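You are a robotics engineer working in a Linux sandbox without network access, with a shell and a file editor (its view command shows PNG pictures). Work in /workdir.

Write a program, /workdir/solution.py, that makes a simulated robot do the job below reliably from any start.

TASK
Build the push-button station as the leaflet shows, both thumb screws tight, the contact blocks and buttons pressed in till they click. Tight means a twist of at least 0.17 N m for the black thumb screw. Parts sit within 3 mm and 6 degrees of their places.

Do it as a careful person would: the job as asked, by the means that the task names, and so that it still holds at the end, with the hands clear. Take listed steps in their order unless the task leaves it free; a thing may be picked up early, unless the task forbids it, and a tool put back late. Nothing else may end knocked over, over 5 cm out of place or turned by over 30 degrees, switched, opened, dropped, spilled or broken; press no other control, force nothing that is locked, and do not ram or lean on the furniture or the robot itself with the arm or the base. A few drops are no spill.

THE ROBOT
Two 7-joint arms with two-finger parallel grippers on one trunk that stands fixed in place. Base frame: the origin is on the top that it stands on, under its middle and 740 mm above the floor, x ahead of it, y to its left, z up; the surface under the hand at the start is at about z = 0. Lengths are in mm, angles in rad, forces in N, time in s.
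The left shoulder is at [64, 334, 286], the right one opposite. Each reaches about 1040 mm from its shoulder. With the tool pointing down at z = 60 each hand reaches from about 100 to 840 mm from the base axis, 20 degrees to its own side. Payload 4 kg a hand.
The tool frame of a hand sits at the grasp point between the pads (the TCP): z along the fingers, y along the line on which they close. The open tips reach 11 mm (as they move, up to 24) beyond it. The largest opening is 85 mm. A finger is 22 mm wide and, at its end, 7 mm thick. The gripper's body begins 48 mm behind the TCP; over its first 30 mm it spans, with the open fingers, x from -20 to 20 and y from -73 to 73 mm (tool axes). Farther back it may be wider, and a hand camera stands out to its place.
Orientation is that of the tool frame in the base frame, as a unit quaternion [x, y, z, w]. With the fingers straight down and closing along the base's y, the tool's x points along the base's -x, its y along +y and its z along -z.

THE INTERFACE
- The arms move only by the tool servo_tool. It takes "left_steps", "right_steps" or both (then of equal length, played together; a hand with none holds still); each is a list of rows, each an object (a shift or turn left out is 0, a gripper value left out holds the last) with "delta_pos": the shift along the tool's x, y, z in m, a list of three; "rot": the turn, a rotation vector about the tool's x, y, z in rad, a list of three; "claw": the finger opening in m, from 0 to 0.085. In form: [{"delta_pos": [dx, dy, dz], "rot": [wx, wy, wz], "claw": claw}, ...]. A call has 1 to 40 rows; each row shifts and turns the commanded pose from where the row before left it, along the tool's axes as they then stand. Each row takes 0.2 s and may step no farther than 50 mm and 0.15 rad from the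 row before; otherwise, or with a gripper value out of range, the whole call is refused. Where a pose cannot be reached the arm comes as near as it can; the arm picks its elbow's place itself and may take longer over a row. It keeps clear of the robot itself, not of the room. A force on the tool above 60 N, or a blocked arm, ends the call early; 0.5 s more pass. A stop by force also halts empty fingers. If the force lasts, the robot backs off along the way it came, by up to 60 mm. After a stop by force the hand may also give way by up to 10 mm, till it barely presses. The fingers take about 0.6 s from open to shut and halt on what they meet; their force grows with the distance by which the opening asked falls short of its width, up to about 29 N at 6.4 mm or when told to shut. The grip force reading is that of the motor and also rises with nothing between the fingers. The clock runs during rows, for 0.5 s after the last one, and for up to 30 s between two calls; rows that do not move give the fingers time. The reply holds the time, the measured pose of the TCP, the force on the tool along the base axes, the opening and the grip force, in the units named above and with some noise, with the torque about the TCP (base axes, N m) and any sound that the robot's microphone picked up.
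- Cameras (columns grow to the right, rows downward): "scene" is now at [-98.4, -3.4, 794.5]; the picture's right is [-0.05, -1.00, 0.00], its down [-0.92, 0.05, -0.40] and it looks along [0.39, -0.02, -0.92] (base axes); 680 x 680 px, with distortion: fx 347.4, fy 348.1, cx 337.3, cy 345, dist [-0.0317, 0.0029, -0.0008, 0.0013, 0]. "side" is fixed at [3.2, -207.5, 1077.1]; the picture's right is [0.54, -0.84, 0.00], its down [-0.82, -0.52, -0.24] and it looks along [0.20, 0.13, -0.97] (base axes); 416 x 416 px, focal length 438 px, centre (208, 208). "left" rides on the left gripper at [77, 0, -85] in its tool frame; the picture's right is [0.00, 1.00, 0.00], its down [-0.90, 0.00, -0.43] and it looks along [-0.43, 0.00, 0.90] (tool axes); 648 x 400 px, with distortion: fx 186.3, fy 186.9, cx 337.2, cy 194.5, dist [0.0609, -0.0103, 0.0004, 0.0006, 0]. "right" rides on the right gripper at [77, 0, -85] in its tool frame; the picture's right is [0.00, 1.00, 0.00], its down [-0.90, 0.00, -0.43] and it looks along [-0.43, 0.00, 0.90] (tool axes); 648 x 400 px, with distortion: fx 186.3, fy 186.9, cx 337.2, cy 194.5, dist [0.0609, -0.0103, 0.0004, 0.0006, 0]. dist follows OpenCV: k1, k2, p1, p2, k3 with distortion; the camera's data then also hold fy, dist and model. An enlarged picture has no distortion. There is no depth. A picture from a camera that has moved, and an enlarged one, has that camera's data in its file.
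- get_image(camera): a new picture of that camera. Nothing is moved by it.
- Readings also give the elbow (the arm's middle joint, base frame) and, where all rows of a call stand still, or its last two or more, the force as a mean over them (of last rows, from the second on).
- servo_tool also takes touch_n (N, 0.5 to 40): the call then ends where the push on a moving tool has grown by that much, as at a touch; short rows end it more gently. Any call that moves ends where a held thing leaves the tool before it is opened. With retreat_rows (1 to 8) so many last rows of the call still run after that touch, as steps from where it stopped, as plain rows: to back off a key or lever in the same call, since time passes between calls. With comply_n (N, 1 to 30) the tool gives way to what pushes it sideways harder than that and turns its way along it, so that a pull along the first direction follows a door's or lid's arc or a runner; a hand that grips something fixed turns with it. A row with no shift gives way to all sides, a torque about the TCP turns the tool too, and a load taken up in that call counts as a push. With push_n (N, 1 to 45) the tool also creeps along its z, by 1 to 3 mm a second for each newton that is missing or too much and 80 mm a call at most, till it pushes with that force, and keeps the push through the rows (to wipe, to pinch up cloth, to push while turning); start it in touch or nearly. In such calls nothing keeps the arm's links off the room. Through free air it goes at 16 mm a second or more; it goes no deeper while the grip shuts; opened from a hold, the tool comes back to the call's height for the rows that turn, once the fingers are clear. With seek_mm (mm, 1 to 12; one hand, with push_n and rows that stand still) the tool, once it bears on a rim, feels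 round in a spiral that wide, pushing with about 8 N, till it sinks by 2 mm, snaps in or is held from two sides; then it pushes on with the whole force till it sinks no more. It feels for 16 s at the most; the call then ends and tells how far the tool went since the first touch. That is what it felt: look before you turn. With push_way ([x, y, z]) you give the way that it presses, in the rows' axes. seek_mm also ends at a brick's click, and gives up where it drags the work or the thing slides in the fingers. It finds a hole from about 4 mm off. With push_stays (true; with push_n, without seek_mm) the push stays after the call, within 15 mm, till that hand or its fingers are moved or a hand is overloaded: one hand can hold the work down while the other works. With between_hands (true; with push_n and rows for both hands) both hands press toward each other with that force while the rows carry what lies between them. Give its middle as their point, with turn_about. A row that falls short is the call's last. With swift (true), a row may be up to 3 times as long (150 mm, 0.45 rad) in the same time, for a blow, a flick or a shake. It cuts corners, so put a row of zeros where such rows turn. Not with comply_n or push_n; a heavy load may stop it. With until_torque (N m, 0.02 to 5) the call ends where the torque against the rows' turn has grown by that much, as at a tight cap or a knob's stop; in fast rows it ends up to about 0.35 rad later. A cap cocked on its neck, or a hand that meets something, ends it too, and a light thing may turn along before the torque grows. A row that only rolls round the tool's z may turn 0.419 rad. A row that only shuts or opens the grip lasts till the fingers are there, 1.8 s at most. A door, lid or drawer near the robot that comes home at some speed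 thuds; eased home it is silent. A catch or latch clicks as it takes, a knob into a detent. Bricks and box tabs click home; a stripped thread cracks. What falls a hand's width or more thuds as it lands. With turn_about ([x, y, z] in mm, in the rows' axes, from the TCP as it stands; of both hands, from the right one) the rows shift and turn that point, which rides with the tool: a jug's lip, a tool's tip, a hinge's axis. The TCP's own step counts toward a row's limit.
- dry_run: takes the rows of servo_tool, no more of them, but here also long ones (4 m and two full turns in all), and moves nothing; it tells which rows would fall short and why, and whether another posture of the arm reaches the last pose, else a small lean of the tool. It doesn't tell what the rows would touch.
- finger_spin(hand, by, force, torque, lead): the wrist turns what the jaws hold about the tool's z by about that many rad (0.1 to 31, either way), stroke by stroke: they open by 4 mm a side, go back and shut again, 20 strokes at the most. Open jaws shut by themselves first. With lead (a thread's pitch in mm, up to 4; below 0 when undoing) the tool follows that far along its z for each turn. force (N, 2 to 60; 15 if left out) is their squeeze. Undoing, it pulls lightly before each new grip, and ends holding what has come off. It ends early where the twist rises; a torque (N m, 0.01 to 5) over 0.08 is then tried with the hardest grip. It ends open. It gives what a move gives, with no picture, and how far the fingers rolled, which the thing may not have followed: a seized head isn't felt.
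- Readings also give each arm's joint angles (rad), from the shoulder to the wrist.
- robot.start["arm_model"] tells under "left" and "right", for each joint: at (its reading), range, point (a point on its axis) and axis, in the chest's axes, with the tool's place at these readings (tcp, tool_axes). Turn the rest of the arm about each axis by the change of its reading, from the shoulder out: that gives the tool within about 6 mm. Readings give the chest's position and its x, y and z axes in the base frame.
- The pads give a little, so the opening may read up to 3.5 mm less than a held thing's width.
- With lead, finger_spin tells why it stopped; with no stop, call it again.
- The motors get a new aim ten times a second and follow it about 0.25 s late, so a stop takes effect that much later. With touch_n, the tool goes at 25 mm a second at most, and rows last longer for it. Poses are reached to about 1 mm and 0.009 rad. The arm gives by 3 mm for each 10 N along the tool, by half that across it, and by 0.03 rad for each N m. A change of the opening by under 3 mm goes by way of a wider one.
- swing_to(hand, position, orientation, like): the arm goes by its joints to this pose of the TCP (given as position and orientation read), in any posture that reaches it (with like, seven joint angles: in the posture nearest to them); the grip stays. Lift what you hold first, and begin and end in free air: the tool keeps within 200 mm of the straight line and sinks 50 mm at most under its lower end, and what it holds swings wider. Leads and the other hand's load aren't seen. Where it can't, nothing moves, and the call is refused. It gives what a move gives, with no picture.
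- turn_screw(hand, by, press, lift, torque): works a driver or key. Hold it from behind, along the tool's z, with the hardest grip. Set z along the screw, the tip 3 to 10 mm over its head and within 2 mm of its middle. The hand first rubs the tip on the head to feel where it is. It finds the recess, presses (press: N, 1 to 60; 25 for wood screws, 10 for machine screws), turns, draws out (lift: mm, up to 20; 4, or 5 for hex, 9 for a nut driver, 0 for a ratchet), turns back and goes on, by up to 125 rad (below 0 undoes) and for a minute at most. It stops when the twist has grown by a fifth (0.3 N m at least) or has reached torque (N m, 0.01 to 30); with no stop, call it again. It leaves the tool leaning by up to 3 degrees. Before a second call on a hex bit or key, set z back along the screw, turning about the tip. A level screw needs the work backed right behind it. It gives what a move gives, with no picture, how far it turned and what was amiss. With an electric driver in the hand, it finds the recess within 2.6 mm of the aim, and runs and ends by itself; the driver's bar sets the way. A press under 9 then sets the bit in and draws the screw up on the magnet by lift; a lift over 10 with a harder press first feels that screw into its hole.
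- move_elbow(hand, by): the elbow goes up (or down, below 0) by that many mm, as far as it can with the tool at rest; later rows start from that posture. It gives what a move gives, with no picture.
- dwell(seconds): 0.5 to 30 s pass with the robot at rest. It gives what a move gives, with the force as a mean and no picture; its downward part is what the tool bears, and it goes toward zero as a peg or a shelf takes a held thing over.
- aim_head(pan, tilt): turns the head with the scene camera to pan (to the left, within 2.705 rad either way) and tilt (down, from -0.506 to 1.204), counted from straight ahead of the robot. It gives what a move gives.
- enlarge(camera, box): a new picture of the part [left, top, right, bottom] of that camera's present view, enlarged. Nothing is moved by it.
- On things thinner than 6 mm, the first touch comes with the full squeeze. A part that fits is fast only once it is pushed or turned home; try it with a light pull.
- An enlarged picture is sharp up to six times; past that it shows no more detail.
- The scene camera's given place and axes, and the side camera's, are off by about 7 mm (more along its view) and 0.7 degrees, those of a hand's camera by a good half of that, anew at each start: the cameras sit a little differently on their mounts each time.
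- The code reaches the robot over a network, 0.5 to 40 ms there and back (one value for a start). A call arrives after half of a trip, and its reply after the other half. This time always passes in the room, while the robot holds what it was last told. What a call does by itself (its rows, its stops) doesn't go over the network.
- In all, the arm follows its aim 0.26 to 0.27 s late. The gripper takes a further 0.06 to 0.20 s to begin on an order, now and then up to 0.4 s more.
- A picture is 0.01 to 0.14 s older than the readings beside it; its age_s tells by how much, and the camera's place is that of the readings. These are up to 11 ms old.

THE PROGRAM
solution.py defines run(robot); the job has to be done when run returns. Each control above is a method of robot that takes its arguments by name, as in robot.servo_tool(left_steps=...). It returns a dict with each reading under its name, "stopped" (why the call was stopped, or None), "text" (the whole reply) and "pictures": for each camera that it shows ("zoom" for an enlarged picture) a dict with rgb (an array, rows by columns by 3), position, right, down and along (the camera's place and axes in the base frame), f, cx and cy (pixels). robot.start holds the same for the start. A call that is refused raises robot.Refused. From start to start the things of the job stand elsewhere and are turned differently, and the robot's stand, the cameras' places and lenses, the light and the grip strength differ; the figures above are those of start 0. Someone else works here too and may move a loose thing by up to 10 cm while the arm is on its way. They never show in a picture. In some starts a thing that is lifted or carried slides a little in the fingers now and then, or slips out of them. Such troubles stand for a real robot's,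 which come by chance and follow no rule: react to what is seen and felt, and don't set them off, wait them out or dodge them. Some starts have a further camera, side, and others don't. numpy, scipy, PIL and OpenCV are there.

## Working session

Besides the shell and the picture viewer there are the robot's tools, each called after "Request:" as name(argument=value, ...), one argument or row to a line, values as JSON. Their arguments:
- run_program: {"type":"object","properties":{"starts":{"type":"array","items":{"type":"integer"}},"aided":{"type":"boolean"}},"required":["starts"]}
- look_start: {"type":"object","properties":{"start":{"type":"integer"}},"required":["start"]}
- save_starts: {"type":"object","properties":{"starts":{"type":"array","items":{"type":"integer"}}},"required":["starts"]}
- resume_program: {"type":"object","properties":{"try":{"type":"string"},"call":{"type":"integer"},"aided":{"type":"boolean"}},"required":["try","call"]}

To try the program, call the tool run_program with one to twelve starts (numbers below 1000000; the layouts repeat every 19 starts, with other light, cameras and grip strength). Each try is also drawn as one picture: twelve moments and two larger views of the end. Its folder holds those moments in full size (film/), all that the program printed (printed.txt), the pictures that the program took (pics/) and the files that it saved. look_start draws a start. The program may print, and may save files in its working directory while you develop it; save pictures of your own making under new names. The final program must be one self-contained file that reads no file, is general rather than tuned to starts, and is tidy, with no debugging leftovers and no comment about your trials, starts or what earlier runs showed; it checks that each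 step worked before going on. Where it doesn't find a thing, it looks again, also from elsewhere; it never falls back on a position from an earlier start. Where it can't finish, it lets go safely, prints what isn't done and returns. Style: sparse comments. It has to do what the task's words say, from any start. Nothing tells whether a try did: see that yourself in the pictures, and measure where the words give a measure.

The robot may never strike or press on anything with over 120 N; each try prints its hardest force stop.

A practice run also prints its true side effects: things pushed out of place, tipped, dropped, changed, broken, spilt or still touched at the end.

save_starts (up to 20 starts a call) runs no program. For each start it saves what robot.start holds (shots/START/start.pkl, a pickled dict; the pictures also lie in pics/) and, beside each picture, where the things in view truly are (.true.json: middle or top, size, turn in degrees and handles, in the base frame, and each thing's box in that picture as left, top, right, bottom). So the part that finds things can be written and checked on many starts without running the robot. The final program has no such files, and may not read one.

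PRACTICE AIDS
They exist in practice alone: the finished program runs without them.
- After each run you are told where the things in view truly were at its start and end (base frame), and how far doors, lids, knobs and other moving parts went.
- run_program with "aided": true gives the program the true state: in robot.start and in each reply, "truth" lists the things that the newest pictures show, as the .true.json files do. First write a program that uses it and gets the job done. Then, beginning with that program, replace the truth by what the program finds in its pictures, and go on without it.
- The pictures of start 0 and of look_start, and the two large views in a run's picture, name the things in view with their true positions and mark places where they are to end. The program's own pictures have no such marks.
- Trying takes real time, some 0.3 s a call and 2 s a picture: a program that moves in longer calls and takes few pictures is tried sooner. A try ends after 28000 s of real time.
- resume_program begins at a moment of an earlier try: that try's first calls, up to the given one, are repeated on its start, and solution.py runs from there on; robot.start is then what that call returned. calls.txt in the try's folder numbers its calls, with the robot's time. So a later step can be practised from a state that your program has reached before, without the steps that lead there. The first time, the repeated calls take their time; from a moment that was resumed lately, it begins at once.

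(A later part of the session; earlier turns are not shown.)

```bash
cd /workdir; ls; ls src dev; wc -l src/*.py; cat src/10_geometry.py src/20_shapes.py
```

```text
__pycache__
dev
pics
runs
shots
solution.py
src
start0
v
dev:
ba0.py
base0.py
cal.pkl
cal1.py
cal2.py
chk.py
col.pkl
col1.py
collect.py
dims.py
fit1.py
grid.py
kin0.py
leaf.py
lib.py
m1.py
man1.py
mont.py
rec1.py
room.py
side.py
side2.py
sur1.py
t1.py
tile.py
truth.py
truths.py

src:
10_geometry.py
20_shapes.py
30_vision.py
40_arm.py
45_eyes.py
   75 src/10_geometry.py
  266 src/20_shapes.py
  350 src/30_vision.py
  320 src/40_arm.py
  149 src/45_eyes.py
 1160 total
"""Builds the push-button station: contact blocks, cover, thumb screws, legend plates, buttons.

Lengths are in mm, angles in rad, poses are 4 x 4 matrices. The frame of the box and of the parts
in it has x to the right and y to the back, as seen from the side marked FRONT.
"""
from functools import cache, cached_property
from itertools import product

import cv2
import numpy as np
from scipy.spatial import ConvexHull, cKDTree
from scipy.spatial.transform import Rotation

# ---------------------------------------------------------------- poses

DOWN = np.diag([-1.0, 1.0, -1.0, 1.0])
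HANDS = ("left", "right")


def pose(position=(0, 0, 0), axes=np.eye(3)):
    T = np.eye(4)
    T[:3, :3], T[:3, 3] = axes, position
    return T


def shift(x=0.0, y=0.0, z=0.0):
    return pose((x, y, z))


def turn(x=0.0, y=0.0, z=0.0):
    return pose(axes=Rotation.from_rotvec([x, y, z]).as_matrix())


def inv(T):
    return pose(-T[:3, 3] @ T[:3, :3], T[:3, :3].T)


def apply(T, points):
    return np.asarray(points, float) @ T[:3, :3].T + T[:3, 3]


def unit(v):
    return v / np.maximum(np.linalg.norm(v, axis=-1, keepdims=True), 1e-9)


def rotvec(T):
    return Rotation.from_matrix(T[:3, :3]).as_rotvec()


def tilt_of(T):
    return np.arccos(np.clip(T[2, 2], -1, 1))


def yaw_of(T):
    return np.arctan2(T[1, 0] - T[0, 1], T[0, 0] + T[1, 1])


def levelled(T):
    return shift(*T[:3, 3]) @ turn(z=yaw_of(T))


def apart(A, B):
    return np.linalg.norm(A[:3, 3] - B[:3, 3]), np.linalg.norm(rotvec(inv(A) @ B))


def between(A, B, part):
    return pose(A[:3, 3] + part * (B[:3, 3] - A[:3, 3]), (A @ turn(*part * rotvec(inv(A) @ B)))[:3, :3])


def sphere_points(count):
    z = 1 - (2 * np.arange(count) + 1) / count
    angle = np.arange(count) * np.pi * (3 - np.sqrt(5))
    return np.c_[np.sqrt(1 - z * z) * np.cos(angle), np.sqrt(1 - z * z) * np.sin(angle), z]


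# ---------------------------------------------------------------- shapes

SIGHTS = sphere_points(160)
PAINTS = ("own", "black", "pale", "yellow", "wood")


def rectangle(width, depth, x=0.0, y=0.0):
    return np.array([[-1, -1], [1, -1], [1, 1], [-1, 1]]) * [width / 2, depth / 2] + [x, y]


def circle(radius, x=0.0, y=0.0, sides=48):
    angle = np.arange(sides) * 2 * np.pi / sides
    return radius * np.c_[np.cos(angle), np.sin(angle)] + [x, y]


def walk(outline, step, trim=0.0):
    """Evenly spaced points on a closed outline and the directions there, sparing the corners."""
    sides = np.roll(outline, -1, 0) - outline
    lengths = np.linalg.norm(sides, axis=1)
    starts = np.r_[0, np.cumsum(lengths)]
    count = max(int(starts[-1] / step), 12)
    s = (np.arange(count) + 0.5) * starts[-1] / count
    i = np.searchsorted(starts, s) - 1
    keep = (np.minimum(s - starts[i], starts[i + 1] - s) >= trim) | (len(outline) > 12)
    along = unit(sides[i])
    return (outline[i] + along * (s - starts[i])[:, None])[keep], along[keep]


def lifted(points, z):
    return np.c_[points, np.broadcast_to(z, len(points))]


def prism_planes(outline, low, high):
    outline = outline[::3] if len(outline) > 16 else outline
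    normals = unit(np.roll(outline, -1, 0) - outline) @ [[0, -1], [1, 0]]
    planes = np.r_[np.c_[lifted(normals, 0), (normals * outline).sum(1)], [[0, 0, 1, high], [0, 0, -1, -low]]]
    return planes[np.minimum(np.arange(18), len(planes) - 1)]


def hidden(planes, eye, points, slack=0.25):
    """Which points lie behind or in one of these convex solids, as seen from the eye."""
    room = planes[..., 3] - slack - planes[..., :3] @ eye
    rate = ((points - eye) @ planes[..., :3].reshape(-1, 3).T).reshape(len(points), *room.shape)
    t = room / np.where(np.abs(rate) < 1e-9, 1e-9, rate)
    enter = np.where(rate <= -1e-9, t, 0).max(2)
    leave = np.where(rate > -1e-9, t, 1).min(2)
    return (enter < np.minimum(leave, 1)).any(1)


class Shape:
    """Painted convex solids with the edges that a camera sees on them."""

    def __init__(self, step, fine=1.0, symmetry=1):
        self.step, self.fine, self.symmetry = step, fine, symmetry
        self.solids, self.lines, self.drums, self.holes = [], [], [], []

    def edge(self, outline, z, trim=1.0):
        points, along = walk(outline, self.fine, trim)
        self.lines.append(np.c_[lifted(points, z), lifted(along, 0)])
        return self

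    def hole(self, outline, z):
        self.holes.append(outline.astype(np.float32))
        return self.edge(outline, z)

    def prism(self, outline, low, high, paint, edges="top bottom sides", trim=1.0):
        self.solids.append((outline, low, high, paint))
        for name, z in (("top", high), ("bottom", low)):
            if name in edges:
                self.edge(outline, z, trim)
        if "sides" in edges:
            for corner, z in product(outline, np.arange(low + 1, high - 0.5, self.fine)):
                self.lines.append(np.array([[*corner, z, 0, 0, 1]]))
        return self

    def drum(self, radius, low, high, paint, edges="top bottom sides", x=0.0, y=0.0):
        if "sides" in edges:
            self.drums.append((radius, np.arange(low + 0.7, high - 0.5, self.fine), np.array([x, y])))
        return self.prism(circle(radius, x, y), low, high, paint, edges.replace("sides", ""))

    @cached_property
    def planes(self):
        return np.array([prism_planes(*solid[:3]) for solid in self.solids])

    @cached_property
    def skin(self):
        """Surface points, their normals and their paints."""
        rows, paints = [], []
        for outline, low, high, paint in self.solids:
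            rim, along = walk(outline, self.step)
            count = max(round((high - low) / self.step), 1)
            faces = [np.c_[lifted(rim, z), lifted(along @ [[0, -1], [1, 0]], 0)]
                     for z in low + (np.arange(count) + 0.5) * (high - low) / count]
            spans = [np.linspace(a, b, 2 * max(round((b - a) / self.step), 1) + 1)[1::2]
                     for a, b in zip(outline.min(0), outline.max(0))]
            flat = np.array([p for p in product(*spans) if cv2.pointPolygonTest(outline.astype(np.float32), p, False) > 0
                             and all(cv2.pointPolygonTest(hole, p, False) < 0 for hole in self.holes)]).reshape(-1, 2)
            faces += [np.c_[lifted(flat, z), np.tile([0, 0, up], (len(flat), 1))] for z, up in ((high, 1), (low, -1))]
            rows += faces
            paints += [paint] * sum(map(len, faces))
        rows = np.concatenate(rows)
        outside = ((rows[:, :3] + 0.3 * rows[:, 3:]) @ self.planes[..., :3].transpose(0, 2, 1)
                   - self.planes[:, None, :, 3]).max(2).min(0) > 0
        return rows[outside, :3], rows[outside, 3:], np.array(paints)[outside]

    @cached_property
    def hull(self):
        """Points that fingers must keep off."""
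        rims = [lifted(np.r_[walk(outline, self.step)[0], outline[::1 + len(outline) // 12]], z)
                for outline, low, high, _ in self.solids for z in (low, high)]
        return np.concatenate([self.skin[0]] + rims)

    @cached_property
    def middle(self):
        return (self.hull.min(0) + self.hull.max(0)) / 2

    @cached_property
    def radius(self):
        return np.linalg.norm(self.hull - self.middle, axis=1).max()

    @cached_property
    def aspects(self):
        """For each of SIGHTS: a sample of the visible skin with its paints and area, and of the edges with their length."""
        def sample(weights):
            return np.searchsorted(np.cumsum(weights), (np.arange(72) + 0.5) / 72 * weights.sum()) % len(weights)

        points, normals, paints = (a[self.skin[2] != ""] for a in self.skin)
        some, found = np.sort(np.random.default_rng(0).permutation(len(points))[:300]), []
        for way in SIGHTS:
            areas = np.maximum(normals[some] @ way, 0) * self.step ** 2 * len(points) / len(some)
            areas[areas > 0] *= ~hidden(self.planes, way * 2000, points[some[areas > 0]])
            rows = self.edges(way * 2000, 2)
            lengths = np.sqrt(np.maximum(1 - (rows[:, 3:] @ way) ** 2, 0)) * 2 * self.fine
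            skin, rows = some[sample(areas)], rows[sample(lengths)]
            found.append((points[skin] - self.middle, [PAINTS.index(p) for p in paints[skin]], areas.sum(),
                          rows[:, :3] - self.middle, rows[:, 3:], lengths.sum()))
        return [np.array(a, int if i == 1 else np.float32) for i, a in enumerate(zip(*found))]

    @cached_property
    def corners(self):
        rims = np.concatenate([lifted(outline, z) for outline, low, high, _ in self.solids for z in (low, high)])
        return rims[ConvexHull(rims).vertices]

    @cached_property
    def creases(self):
        return np.concatenate(self.lines)

    def edges(self, eye, every=1):
        """Edge points and directions that are in sight from the eye, with the outlines of round parts."""
        rows = [self.creases]
        for radius, levels, centre in self.drums:
            off = eye[:2] - centre
            if np.hypot(*off) > 1.05 * radius:
                for angle in np.arctan2(off[1], off[0]) + np.array([-1, 1]) * np.arccos(radius / np.hypot(*off)):
                    xy = centre + radius * np.array([np.cos(angle), np.sin(angle)])
                    rows.append(np.array([[*xy, z, 0, 0, 1] for z in levels]))
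        rows = np.concatenate(rows)[::every]
        return rows[~hidden(self.planes, eye, rows[:, :3])]


SEATS, SEAT_Y, SCREW_X = (-48.0, 0.0, 48.0), -5.0, 87.0
BOX_FLOOR, BOX_TOP, BOARD_TOP = 8.0, 50.0, 10.0
COVER_LIP, COVER_TOP = 4.0, 12.0
PLATE_HOLE, PLATE_TOP, PLATE_REST = -6.6, 5.0, 17.0
STEM, SHANK = 20.0, 14.0
LEAFLET_LEAN = turn(x=np.radians(63))


def box_shape():
    shape = Shape(3, 2.5).prism(rectangle(219.4, 103.2), 0, 4.2, "", "top", 4)
    for wall in (rectangle(153, 2.8, 0, -27.6), rectangle(153, 2.8, 0, 27.6),
                 rectangle(21.7, 58, -87.15), rectangle(21.7, 58, 87.15),
                 np.array([[-76.3, -26.2], [-66.3, -26.2], [-76.3, -16.2]])):
        shape.prism(wall, 4, BOX_TOP, "yellow", "")
    shape.prism(rectangle(152.6, 52.4), 4, BOX_FLOOR, "yellow", "").edge(rectangle(195.5, 57.8), BOX_TOP, 5)
    shape.edge(np.array([[-66.3, -26.2], [76.3, -26.2], [76.3, 26.2], [-76.3, 26.2], [-76.3, -16.2]]), BOX_TOP)
    for x in (-SCREW_X, SCREW_X):
        shape.edge(circle(2.8, x), BOX_TOP)
    for x in SEATS:
        shape.edge(rectangle(28.4, 40.5, x, SEAT_Y), 13)
    return shape


def cover_shape():
    shape = Shape(3, 2).prism(rectangle(195.8, 57.8), COVER_LIP, 11.4, "pale", "top", 5)
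    shape.prism(rectangle(150, 50), 0, COVER_LIP, "", "")
    shape.edge(np.array([[-95, -26], [-79, -26], [-95, -14.6]]), COVER_TOP)
    for x in (-SCREW_X, SCREW_X):
        shape.edge(circle(3.1, x), COVER_TOP)
    for x in SEATS:
        shape.hole(circle(11.6, x, SEAT_Y), COVER_TOP).edge(rectangle(37.6, 48.7, x, 1.5), COVER_TOP + 2, 2)
    return shape


def block_shape():
    shape = Shape(2.5, symmetry=2).prism(rectangle(21.9, 33.9), 0, 12.2, "black", "bottom sides")
    shape.prism(rectangle(21.8, 33.8), 12.2, 27.9, "own").prism(rectangle(9, 9), 27.9, 33.3, "pale", "top")
    return shape.drum(2.85, 27.9, 29.5, "pale", "top", y=11.5).drum(2.85, 27.9, 29.5, "pale", "top", y=-11.5)


def screw_shape():
    shape = Shape(2, symmetry=0).drum(2.3, 0, SHANK, "", "bottom sides").drum(5.4, SHANK, 20, "", "bottom sides")
    return shape.drum(11.25, 20, 32, "black")


def plate_shape():
    shape = Shape(2.5).prism(rectangle(35.8, 46.8), 0, PLATE_TOP, "own").hole(circle(11.7, 0, PLATE_HOLE), PLATE_TOP)
    shape.prism(rectangle(35.8, 11.8, 0, 17.5), PLATE_TOP, 9.7, "own", "top sides")
    return shape.prism(rectangle(33.1, 9.7, 0, 17.5), 9.7, 9.8, "pale", "top")


def button_shape(mushroom):
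    shape = Shape(2.5, symmetry=0).drum(11, 0.4, STEM, "black").drum(15, STEM, 31.2, "").drum(13.9, 31.2, 33, "", "top")
    if mushroom:
        return shape.drum(11, 33, 36.5, "own", "sides").drum(17.4, 36.5, 45.7, "own").drum(14.4, 45.7, 48.8, "own", "top")
    return shape.drum(11.8, 33, 34, "own", "top")


def contact_board_shape():
    shape = Shape(4, 5).prism(rectangle(230, 200), 0, BOARD_TOP, "wood", "top", 4)
    for y in (-72, -17):
        shape.drum(8, BOARD_TOP, 25, "wood", "top", -87, y)
    return shape


def button_board_shape():
    shape = Shape(4, 5).prism(rectangle(210, 200), 0, BOARD_TOP, "wood", "top", 4)
    for x in (-68, 0, 68):
        shape.drum(17, BOARD_TOP, 31, "wood", "top", x, 48)
        for side in (-15, 15):
            shape.prism(rectangle(4, 30, x + side, -53.5), BOARD_TOP, PLATE_REST, "", "")
    return shape


def leaflet_shape():
    return Shape(10, 8).prism(rectangle(420, 297, 0, 148.5), -3, 0, "pale", "top", 8)


COLOURS = ("green", "red", "blue")
SHAPES = {"box": box_shape(), "cover": cover_shape(), "screw": screw_shape(), "leaflet": leaflet_shape(),
          "contact board": contact_board_shape(), "button board": button_board_shape(), "red button": button_shape(True),
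          **dict.fromkeys(("green button", "blue button"), button_shape(False)),
          **dict.fromkeys(("green block", "red block"), block_shape()),
          **dict.fromkeys(("green plate", "red plate", "blue plate"), plate_shape())}

# The ways in which each sort of part can lie, the upright one first.
RESTS = {sort: [turn(x=np.radians(x)) @ turn(y=np.radians(y)) for x, y in ways] for sort, ways in {
    "block": ((0, 0), (0, 90), (90, 0), (180, 0)), "screw": ((0, 0), (66, 0), (90, 0), (180, 0)),
    "button": ((0, 0), (86, 0), (180, 0)), "plate": ((0, 0), (-90, 0), (0, 90), (0, -90), (188, 0)),
    "cover": ((0, 0), (180, 0))}.items()}


class Thing:
    def __init__(self, kind, T):
        self.kind, self.T, self.fitted, self.held = kind, T, False, False
        self.shape, self.sort = SHAPES[kind], kind.split()[-1]

    @property
    def middle(self):
        return apply(self.T, self.shape.middle)

    @property
    def corners(self):
        return apply(self.T, self.shape.corners)
```

```bash
cd /workdir; cat src/30_vision.py
```

```text
# ---------------------------------------------------------------- pictures

def camera_pose(picture):
    return pose(picture["position"], np.transpose([picture["right"], picture["down"], picture["along"]]))


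def twist(x):
    return shift(*x[:3]) @ turn(*x[3:6])


def box_planes(boxes):
    normals = np.r_[np.eye(3), -np.eye(3)]
    return np.array([np.c_[normals, np.r_[high, -low]][np.arange(18) % 6] for low, high in boxes])


def ramp(x, low, high):
    return np.clip((x - low) / (high - low), 0, 1)


def tones(rgb):
    """Red and blue against green, and brightness, all as logarithms."""
    r, g, b = cv2.split(np.log(rgb.astype(np.float32) + 8))
    return cv2.merge([r - g, b - g, np.maximum(np.maximum(r, g), b)])


def table_tone(tone, guess, share):
    tone = tone[::3, ::3].reshape(-1, 3)
    for window in ([0.17, 0.13, 0.8], [0.07, 0.06, 0.7]):
        close = (np.abs(tone - guess) < window).all(1)
        if close.mean() > share:
            guess = np.median(tone[close], axis=0)
    return guess


def paint_maps(rgb, table):
    """How much each pixel looks like each paint, from 0 to 1, with the green table top as the reference."""
    tone = tones(cv2.GaussianBlur(rgb, (0, 0), 0.6))
    p, q, light = cv2.split(tone - np.float32([table[0] + 0.3, table[1] + 0.13, table_tone(tone, table, 0.15)[2]]))
    lit, neutral = ramp(light, -1.3, -0.9), ramp(np.hypot(p, 1.3 * q), 0.2, 0.13)
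    maps = {"red": ramp(p, 0.25, 0.5) * ramp(q + 0.6 * p, -0.1, 0.1) * lit,
            "green": ramp(-q, 0.2, 0.32) * ramp(-p, 0.05, 0.2) * lit,
            "blue": ramp(q, 0.1, 0.25) * lit,
            "yellow": ramp(-q, 0.4, 0.6) * ramp(p, 0, 0.1) * ramp(-q - p, 0, 0.2),
            "wood": ramp(np.hypot(p - 0.11, 0.7 * (q + 0.27)), 0.14, 0.09) * lit,
            "table": ramp(np.hypot(0.6 * (p + 0.3), q + 0.13), 0.12, 0.07) * lit,
            "pale": neutral * ramp(light, -0.8, -0.5)}
    dark = ramp(-light, 0.55, 0.85) * (1 - np.maximum(np.maximum(maps["red"], maps["green"]), maps["blue"]))
    return {**maps, "black": np.maximum(dark, 0.55 * neutral * ramp(light, 0.5, 0)), "dark": dark}


class Camera:
    def __init__(self, picture, base):
        self.mount = inv(base) @ camera_pose(picture)
        self.f, self.centre = picture["f"], np.array([picture["cx"], picture["cy"]])
        self.size = np.array(picture["rgb"].shape[1::-1])
        self.table = table_tone(tones(picture["rgb"]), np.array([-0.3, -0.17, 4.8]), 0.05)


class View:
    """An enlarged picture. Its camera sits on the base: a hand's tool frame, or the head.

    width is that hand's opening; blind lists solids of the robot that may be in the way.
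    """

    def __init__(self, picture, camera, base, width=None, blind=()):
        self.rgb, self.f, self.centre = picture["rgb"], picture["f"], np.array([picture["cx"], picture["cy"]])
        self.camera, self.base, self.width, self.blind = camera, base, width, blind
        self.size = np.array(self.rgb.shape[1::-1])

    @property
    def T(self):
        return self.base @ self.camera.mount

    def project(self, local):
        return local[..., :2] / np.maximum(local[..., 2:], 1) * self.f + self.centre

    def pixels(self, points):
        return self.project(apply(inv(self.T), points))

    def grain(self, point):
        """Millimetres to the pixel at this point."""
        return max(apply(inv(self.T), point)[2], 30) / self.f

    def ground(self, pixels, z):
        rays = lifted((np.reshape(pixels, (-1, 2)) - self.centre) / self.f, 1) @ self.T[:3, :3].T
        return self.T[:3, 3] + rays * ((z - self.T[2, 3]) / np.minimum(rays[:, 2], -1e-3))[:, None]

    def inside(self, pixels, margin=3):
        return ((pixels > margin) & (pixels < self.size - 1 - margin)).all(-1)

    def covered(self, points, things):
        """Which points the hand or these things hide."""
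        eye, mask = self.T[:3, 3], np.zeros(len(points), bool)
        solids = [(thing.T, thing.shape.planes) for thing in things]
        if self.width is not None:
            solids.append((self.base, box_planes(hand_boxes(round(self.width))[:8])))
        for T, planes in solids:
            mask |= hidden(planes, apply(inv(T), eye), apply(inv(T), points))
        if len(self.blind):
            columns, rows = np.clip(self.pixels(points), 0, self.size - 1).astype(int).T
            mask |= self.silhouette(self.blind)[rows, columns]
        return mask

    def silhouette(self, solids, scale=1.0):
        """The mask of some convex solids, each given by its corners."""
        mask = np.zeros(np.round(self.size[::-1] * scale).astype(int), np.uint8)
        for corners in solids:
            local = apply(inv(self.T), corners)
            if local[:, 2].max() > 5:
                pixels = np.clip((self.project(local[local[:, 2] > 5]) + 0.5) * scale - 0.5, -2e4, 2e4)
                cv2.fillConvexPoly(mask, cv2.convexHull(np.round(pixels).astype(np.int32)), 1)
        return mask > 0

    @property
    def robot(self):
        hand = [] if self.width is None else apply(self.base, hand_boxes(round(self.width))[:8, CORNERS, [0, 1, 2]])
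        return [*hand, *self.blind]

    @cached_property
    def slopes(self):
        smooth = cv2.GaussianBlur(self.rgb.astype(np.float32), (0, 0), 1.0)
        return [cv2.Sobel(smooth, -1, dx, 1 - dx, scale=1 / 8) for dx in (1, 0)]

    @cached_property
    def noise(self):
        return float(np.median(np.linalg.norm(self.slopes[0][::3, ::3], axis=2)))


class Marks:
    """The picture's edges that lie near a shape's edges."""

    def __init__(self, view, shape, T, reach, others=()):
        relative = inv(view.T) @ T
        rows = shape.edges(inv(relative)[:3, 3])
        local = apply(relative, rows[:, :3])
        pixels = view.project(local)
        along = view.project(local + 0.1 * rows[:, 3:6] @ relative[:3, :3].T) - pixels
        keep = view.inside(pixels) & (local[:, 2] > 20) & (np.linalg.norm(along, axis=1) * local[:, 2] > 0.03 * view.f)
        keep[keep] = ~view.covered(apply(T, rows[keep, :3]), others)
        self.view, self.rows, self.share = view, rows[keep], keep.mean()
        self.pixels, self.normals = pixels[keep], unit(along[keep]) @ [[0, 1], [-1, 0]]
        self.grain = view.grain(apply(T, shape.middle))
        self.offsets, self.strengths = np.zeros((0, 1)), np.zeros((0, 1))
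        if keep.any():
            self.find_edges(int(np.clip(reach / self.grain, 4, 40)))

    def find_edges(self, span):
        steps = np.arange(-span, span + 1)
        spots = (self.pixels[:, None] + steps[:, None] * self.normals[:, None]).astype(np.float32)
        dx, dy = (cv2.remap(slope, spots, None, cv2.INTER_LINEAR) for slope in self.view.slopes)
        nx, ny = self.normals.T[:, :, None, None].astype(np.float32)
        across, along = np.linalg.norm(dx * nx + dy * ny, axis=2), np.linalg.norm(dy * nx - dx * ny, axis=2)
        before, here, after = across[:, :-2], across[:, 1:-1], across[:, 2:]
        floor = 0.7 + 1.8 * self.view.noise
        peaks = (here >= before) & (here > after) & (here > floor) & (here > 1.6 * along[:, 1:-1])
        offsets = steps[1:-1] + 0.5 * (before - after) / np.minimum(before - 2 * here + after, -1e-6)
        strengths = np.where(peaks, np.sqrt(np.clip((here - floor) / 8, 0, 1)), 0)
        best = np.argsort(-strengths, axis=1)[:, :6]
        self.offsets = np.take_along_axis(np.where(peaks, offsets, 0), best, 1) * self.grain
        self.strengths = np.take_along_axis(strengths, best, 1)

    def places(self, relative):
        """How far each edge point lies across its edge from where it was sought."""
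        pixels = self.view.project(apply(relative, self.rows[:, :3]))
        return ((pixels - self.pixels) * self.normals).sum(1) * self.grain

    def pull(self, places, blur):
        """Each point's distance from the edges next to it, and how likely it is to have one."""
        gaps = self.offsets - places[:, None]
        weights = self.strengths * np.exp(-0.5 * (gaps / max(blur, 0.9 * self.grain)) ** 2)
        total = weights.sum(1)
        return (weights * gaps).sum(1) / (total + 1e-9), total / (total + 0.2)

    def support(self, relative):
        gaps = np.abs(self.offsets - self.places(relative)[:, None])
        return np.minimum(1.8 * self.strengths * (gaps < max(0.4, 1.3 * self.grain)), 1).max(1)


def align(sights, model, spread, blur=1.2):
    """Fit parameters so that edges meet edges.

    sights lists (view, shape, things in the way); model(x) gives for each of them the camera's pose
    and the shape's pose; spread is how far each parameter may be from zero.
    Returns the parameters and the share of edge points that the pictures bear out in each sight.
    """
    def relatives(x):
        return [inv(camera) @ T for camera, T in model(x)]

    x, spread = np.zeros(len(spread)), np.array(spread, float)
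    for blurs in (blur * np.array([1, 1, 0.8, 0.8, 0.6, 0.6]), np.geomspace(max(blur / 2, 0.3), 0.2, 7)):
        marks = [Marks(view, shape, view.T @ relative, 3 * blurs[0], others)
                 for (view, shape, others), relative in zip(sights, relatives(x))]
        places = lambda x: [m.places(relative) for m, relative in zip(marks, relatives(x))]
        now = places(x)
        start, base = x.copy(), np.concatenate(now)
        J = np.transpose([np.concatenate(places(x + 0.01 * step)) - base for step in np.diag(spread)]) * 100
        for width in blurs:
            gaps, weights = map(np.concatenate, zip(*(m.pull(p, width) for m, p in zip(marks, now))))
            weights = weights / np.concatenate([np.full(len(m.rows), max(width, m.grain) ** 2 * 6) for m in marks])
            x = x + spread * np.linalg.solve(J.T * weights @ J + np.eye(len(x)), J.T @ (weights * gaps) - x / spread)
            now = np.split(base + J @ ((x - start) / spread), np.cumsum([len(m.rows) for m in marks])[:-1])
    return x, [m.support(relative).sum() / max(len(m.rows), 25) for m, relative in zip(marks, relatives(x))]


def refine(views, shape, T, spread=(5, 5, 5, 0.2, 0.2, 0.2), others=(), blur=1.2):
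    """The pose near T that fits these views best, and its support in each. The spread is in the base's axes."""
    middle = shift(*apply(T, shape.middle))
    moved = lambda x: middle @ twist(x) @ inv(middle) @ T
    x, support = align([(view, shape, others) for view in views], lambda x: [(view.T, moved(x)) for view in views],
                       spread, blur)
    return moved(x), support


class Clues:
    """Coarse maps of a view on which many poses can be scored at once."""

    def __init__(self, view, point, grain, others=()):
        self.view, self.depth = view, view.grain(point) * view.f
        self.scale = min(view.grain(point) / grain, 1.0)
        self.unit = grain / 0.6
        self.size = np.round(view.size * self.scale).astype(int)
        self.free = ~view.silhouette([*view.robot, *others], self.scale)
        small = cv2.resize(view.rgb, tuple(self.size), interpolation=cv2.INTER_AREA)
        self.paints = paint_maps(small, view.camera.table)
        small = cv2.GaussianBlur(np.log(small.astype(np.float32) + 30), (0, 0), 0.6)
        dx, dy = (cv2.Sobel(small, -1, d, 1 - d, scale=1000 / 8) for d in (1, 0))
        best = (dx * dx + dy * dy).argmax(2)[..., None]
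        dx, dy = (np.take_along_axis(d, best, 2)[..., 0] for d in (dx, dy))
        edges = (cv2.Canny(dx.astype(np.int16), dy.astype(np.int16), 14, 28, L2gradient=True) > 0) & self.free
        angle = np.arctan2(dx, -dy)
        self.gaps = [cv2.distanceTransform(np.uint8(~edges | (np.abs(np.cos(angle - way)) < 0.92)), cv2.DIST_L2, 3)
                     for way in np.arange(8) * np.pi / 8]
        self.maps = {}

    def framed(self, maps):
        return np.pad(np.int8(100 * np.array(maps) * self.free), ((0, 0), (1, 1), (1, 1)))

    def nearness(self, blur):
        if blur not in self.maps:
            maps = (1 / (1 + (np.minimum(gap, 99) / blur) ** 2) for gap in self.gaps)
            self.maps[blur] = self.framed([near - 0.15 - 0.6 * cv2.blur(near, (31, 31)) for near in maps])
        return self.maps[blur]

    def colouring(self, colour):
        if colour not in self.maps:
            self.maps[colour] = self.framed([2 * self.paints.get(paint, self.paints["pale"]) - 1 for paint in (colour, *PAINTS[1:])])
        return self.maps[colour]

    def spots(self, local):
        pixels = np.clip((self.view.project(local) + 0.5) * self.scale + 1, 0, self.size + 1).astype(int)
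        return pixels[..., 1], pixels[..., 0]

    def score(self, kind, axes, middles, blur):
        """The evidence for each pose: in colours (square millimetres), and in edges (weighted to match)."""
        skin, paints, area, points, ways, length = SHAPES[kind].aspects
        camera = self.view.T
        turns = (axes.transpose(0, 2, 1) @ camera[:3, :3]).astype(np.float32)
        places = ((middles - camera[:3, 3]) @ camera[:3, :3]).astype(np.float32)[:, None]
        sight = (-(turns @ places.transpose(0, 2, 1))[..., 0] @ SIGHTS.T).argmax(1)
        size = self.depth / np.maximum(places[:, 0, 2], 30)
        colours = self.colouring(kind.split()[0])[(paints[sight], *self.spots(skin[sight] @ turns + places))]
        local, along = points[sight] @ turns + places, ways[sight] @ turns
        along = along[..., :2] * local[..., 2:] - local[..., :2] * along[..., 2:]
        bins = np.round(np.arctan2(along[..., 1], along[..., 0]) * (8 / np.pi)).astype(int) % 8
        edges = self.nearness(blur)[(bins, *self.spots(local))]
        return colours.mean(1) / 100 * area[sight] * size ** 2, edges.mean(1) / 20 * length[sight] * size * self.unit


def search(clues, kind, starts, moves, turns, heights=None, keep=3):
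    """The best-scoring poses near the given ones, by a random search whose steps shrink.

    moves and turns are the first steps along and about the base's axes. With heights, each pose is
    slid along its line of sight till its lowest point lies in that range.
    """
    shape, eye, random = SHAPES[kind], clues.view.T[:3, 3], np.random.default_rng(0)
    corners = (shape.corners - shape.middle)[::1 + len(shape.corners) // 48]

    def scored(axes, middles, blur):
        if heights is not None:
            lowest = middles[:, 2] + (axes[:, 2] @ corners.T).min(1)
            middles = middles + (eye - middles) * ((np.clip(lowest, *heights) - lowest) / (eye[2] - middles[:, 2]))[:, None]
        return axes, middles, sum(clues.score(kind, axes, middles, blur))

    starts = np.array(starts)
    axes, middles, scores = scored(starts[:, :3, :3], starts[:, :3, :3] @ shape.middle + starts[:, :3, 3], 5)
    for size, blur, count in ((1, 5, 24), (0.8, 5, 24), (0.6, 3, 16), (0.45, 3, 12), (0.35, 3, 10),
                              (0.25, 1.5, 8), (0.2, 1.5, 6), (0.15, 1.5, 5), (0.1, 1.5, 4)):
        chosen = distinct(shape, axes, middles, scores, count, 3 * size * clues.unit + 1)
        tries = 600 // len(chosen)
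        steps = random.normal(size=(len(chosen), tries, 6)) * size * random.uniform(0.3, 1, (len(chosen), tries, 1))
        steps[:, 0], steps[:, 1::2, 3:5] = 0, 0
        spun = Rotation.from_rotvec((steps[..., 3:] * turns).reshape(-1, 3)).as_matrix()
        axes, middles, scores = scored(spun @ axes[chosen].repeat(tries, 0),
                                       (middles[chosen, None] + steps[..., :3] * moves).reshape(-1, 3), blur)
        best = scores.reshape(-1, tries).argmax(1) + np.arange(len(chosen)) * tries
        axes, middles, scores = axes[best], middles[best], scores[best]
    return [pose(middles[i] - axes[i] @ shape.middle, axes[i]) for i in distinct(shape, axes, middles, scores, keep, 1.5)]


def distinct(shape, axes, middles, scores, count, gap):
    """The best poses that differ from each other."""
    marks = np.c_[middles, 0.6 * shape.radius * axes[:, :, 2], 0.6 * shape.radius * axes[:, :, 0] * (shape.symmetry > 0)]
    scores, chosen = scores.astype(float), []
    while len(chosen) < count and np.isfinite(scores.max()):
        chosen.append(scores.argmax())
        scores[np.linalg.norm(marks - marks[chosen[-1]], axis=1) < gap] = -np.inf
    return chosen


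class Match(Thing):
    """A thing as found in a view, with how well it fits there."""

    def __init__(self, clues, kind, T, spread, others=()):
        T, (self.support,) = refine([clues.view], SHAPES[kind], T, spread, others, 1.2 * clues.unit)
        super().__init__(kind, T)
        self.colour, edges = (float(part[0]) for part in clues.score(kind, T[None, :3, :3], self.middle[None], 1.5))
        self.score = (self.colour + edges) * self.support


def resting(kind, spot):
    """Poses of a part in all the ways that it can lie, round a spot."""
    shape, sort = SHAPES[kind], kind.split()[-1]
    offsets = 0.4 * shape.radius * np.r_[[[0, 0]], circle(1, sides=6), circle(0.5, sides=3)]
    poses = np.array([turn(z=yaw) @ rest @ shift(*-shape.middle)
                      for rest in RESTS[sort] for yaw in np.arange(24) * np.pi / 12]).repeat(len(offsets), 0)
    poses[:, :3, 3] += np.resize(lifted(offsets, 0), (len(poses), 3)) + spot
    return poses


def laid(match, clues, others):
    """The match, stood straight on its foot or its head if it nearly does and that fits about as well."""
    axis = match.T[:3, 2] * np.sign(match.T[2, 2])
    if match.sort == "cover" or axis[2] < (0.99 if match.shape.symmetry else 0.96):
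        return match
    T = shift(*match.middle) @ turn(*np.cross(axis, [0, 0, 1])) @ shift(*-match.middle) @ match.T
    straight = Match(clues, match.kind, T, (3, 3, 3, 1e-4, 1e-4, 0.1), others)
    straight.score *= 1.15
    return max(match, straight, key=lambda option: option.score)


def recognise(view, kinds, spot, heights, others=()):
    """The best matches for a part of one of these kinds that lies about the spot, best first."""
    large = "cover" in kinds
    clues = Clues(view, spot, 1.0 if large else 0.6, [thing.corners for thing in others])
    moves, turns = ([12, 12, 4], [0.15] * 3) if large else ([5, 5, 4], [0.25] * 3)
    matches = [laid(Match(clues, kind, T, (3, 3, 3, 0.1, 0.1, 0.1), others), clues, others)
               for kind in kinds for T in search(clues, kind, resting(kind, spot), moves, turns, heights, 2)]
    return sorted(matches, key=lambda match: -match.score)
```

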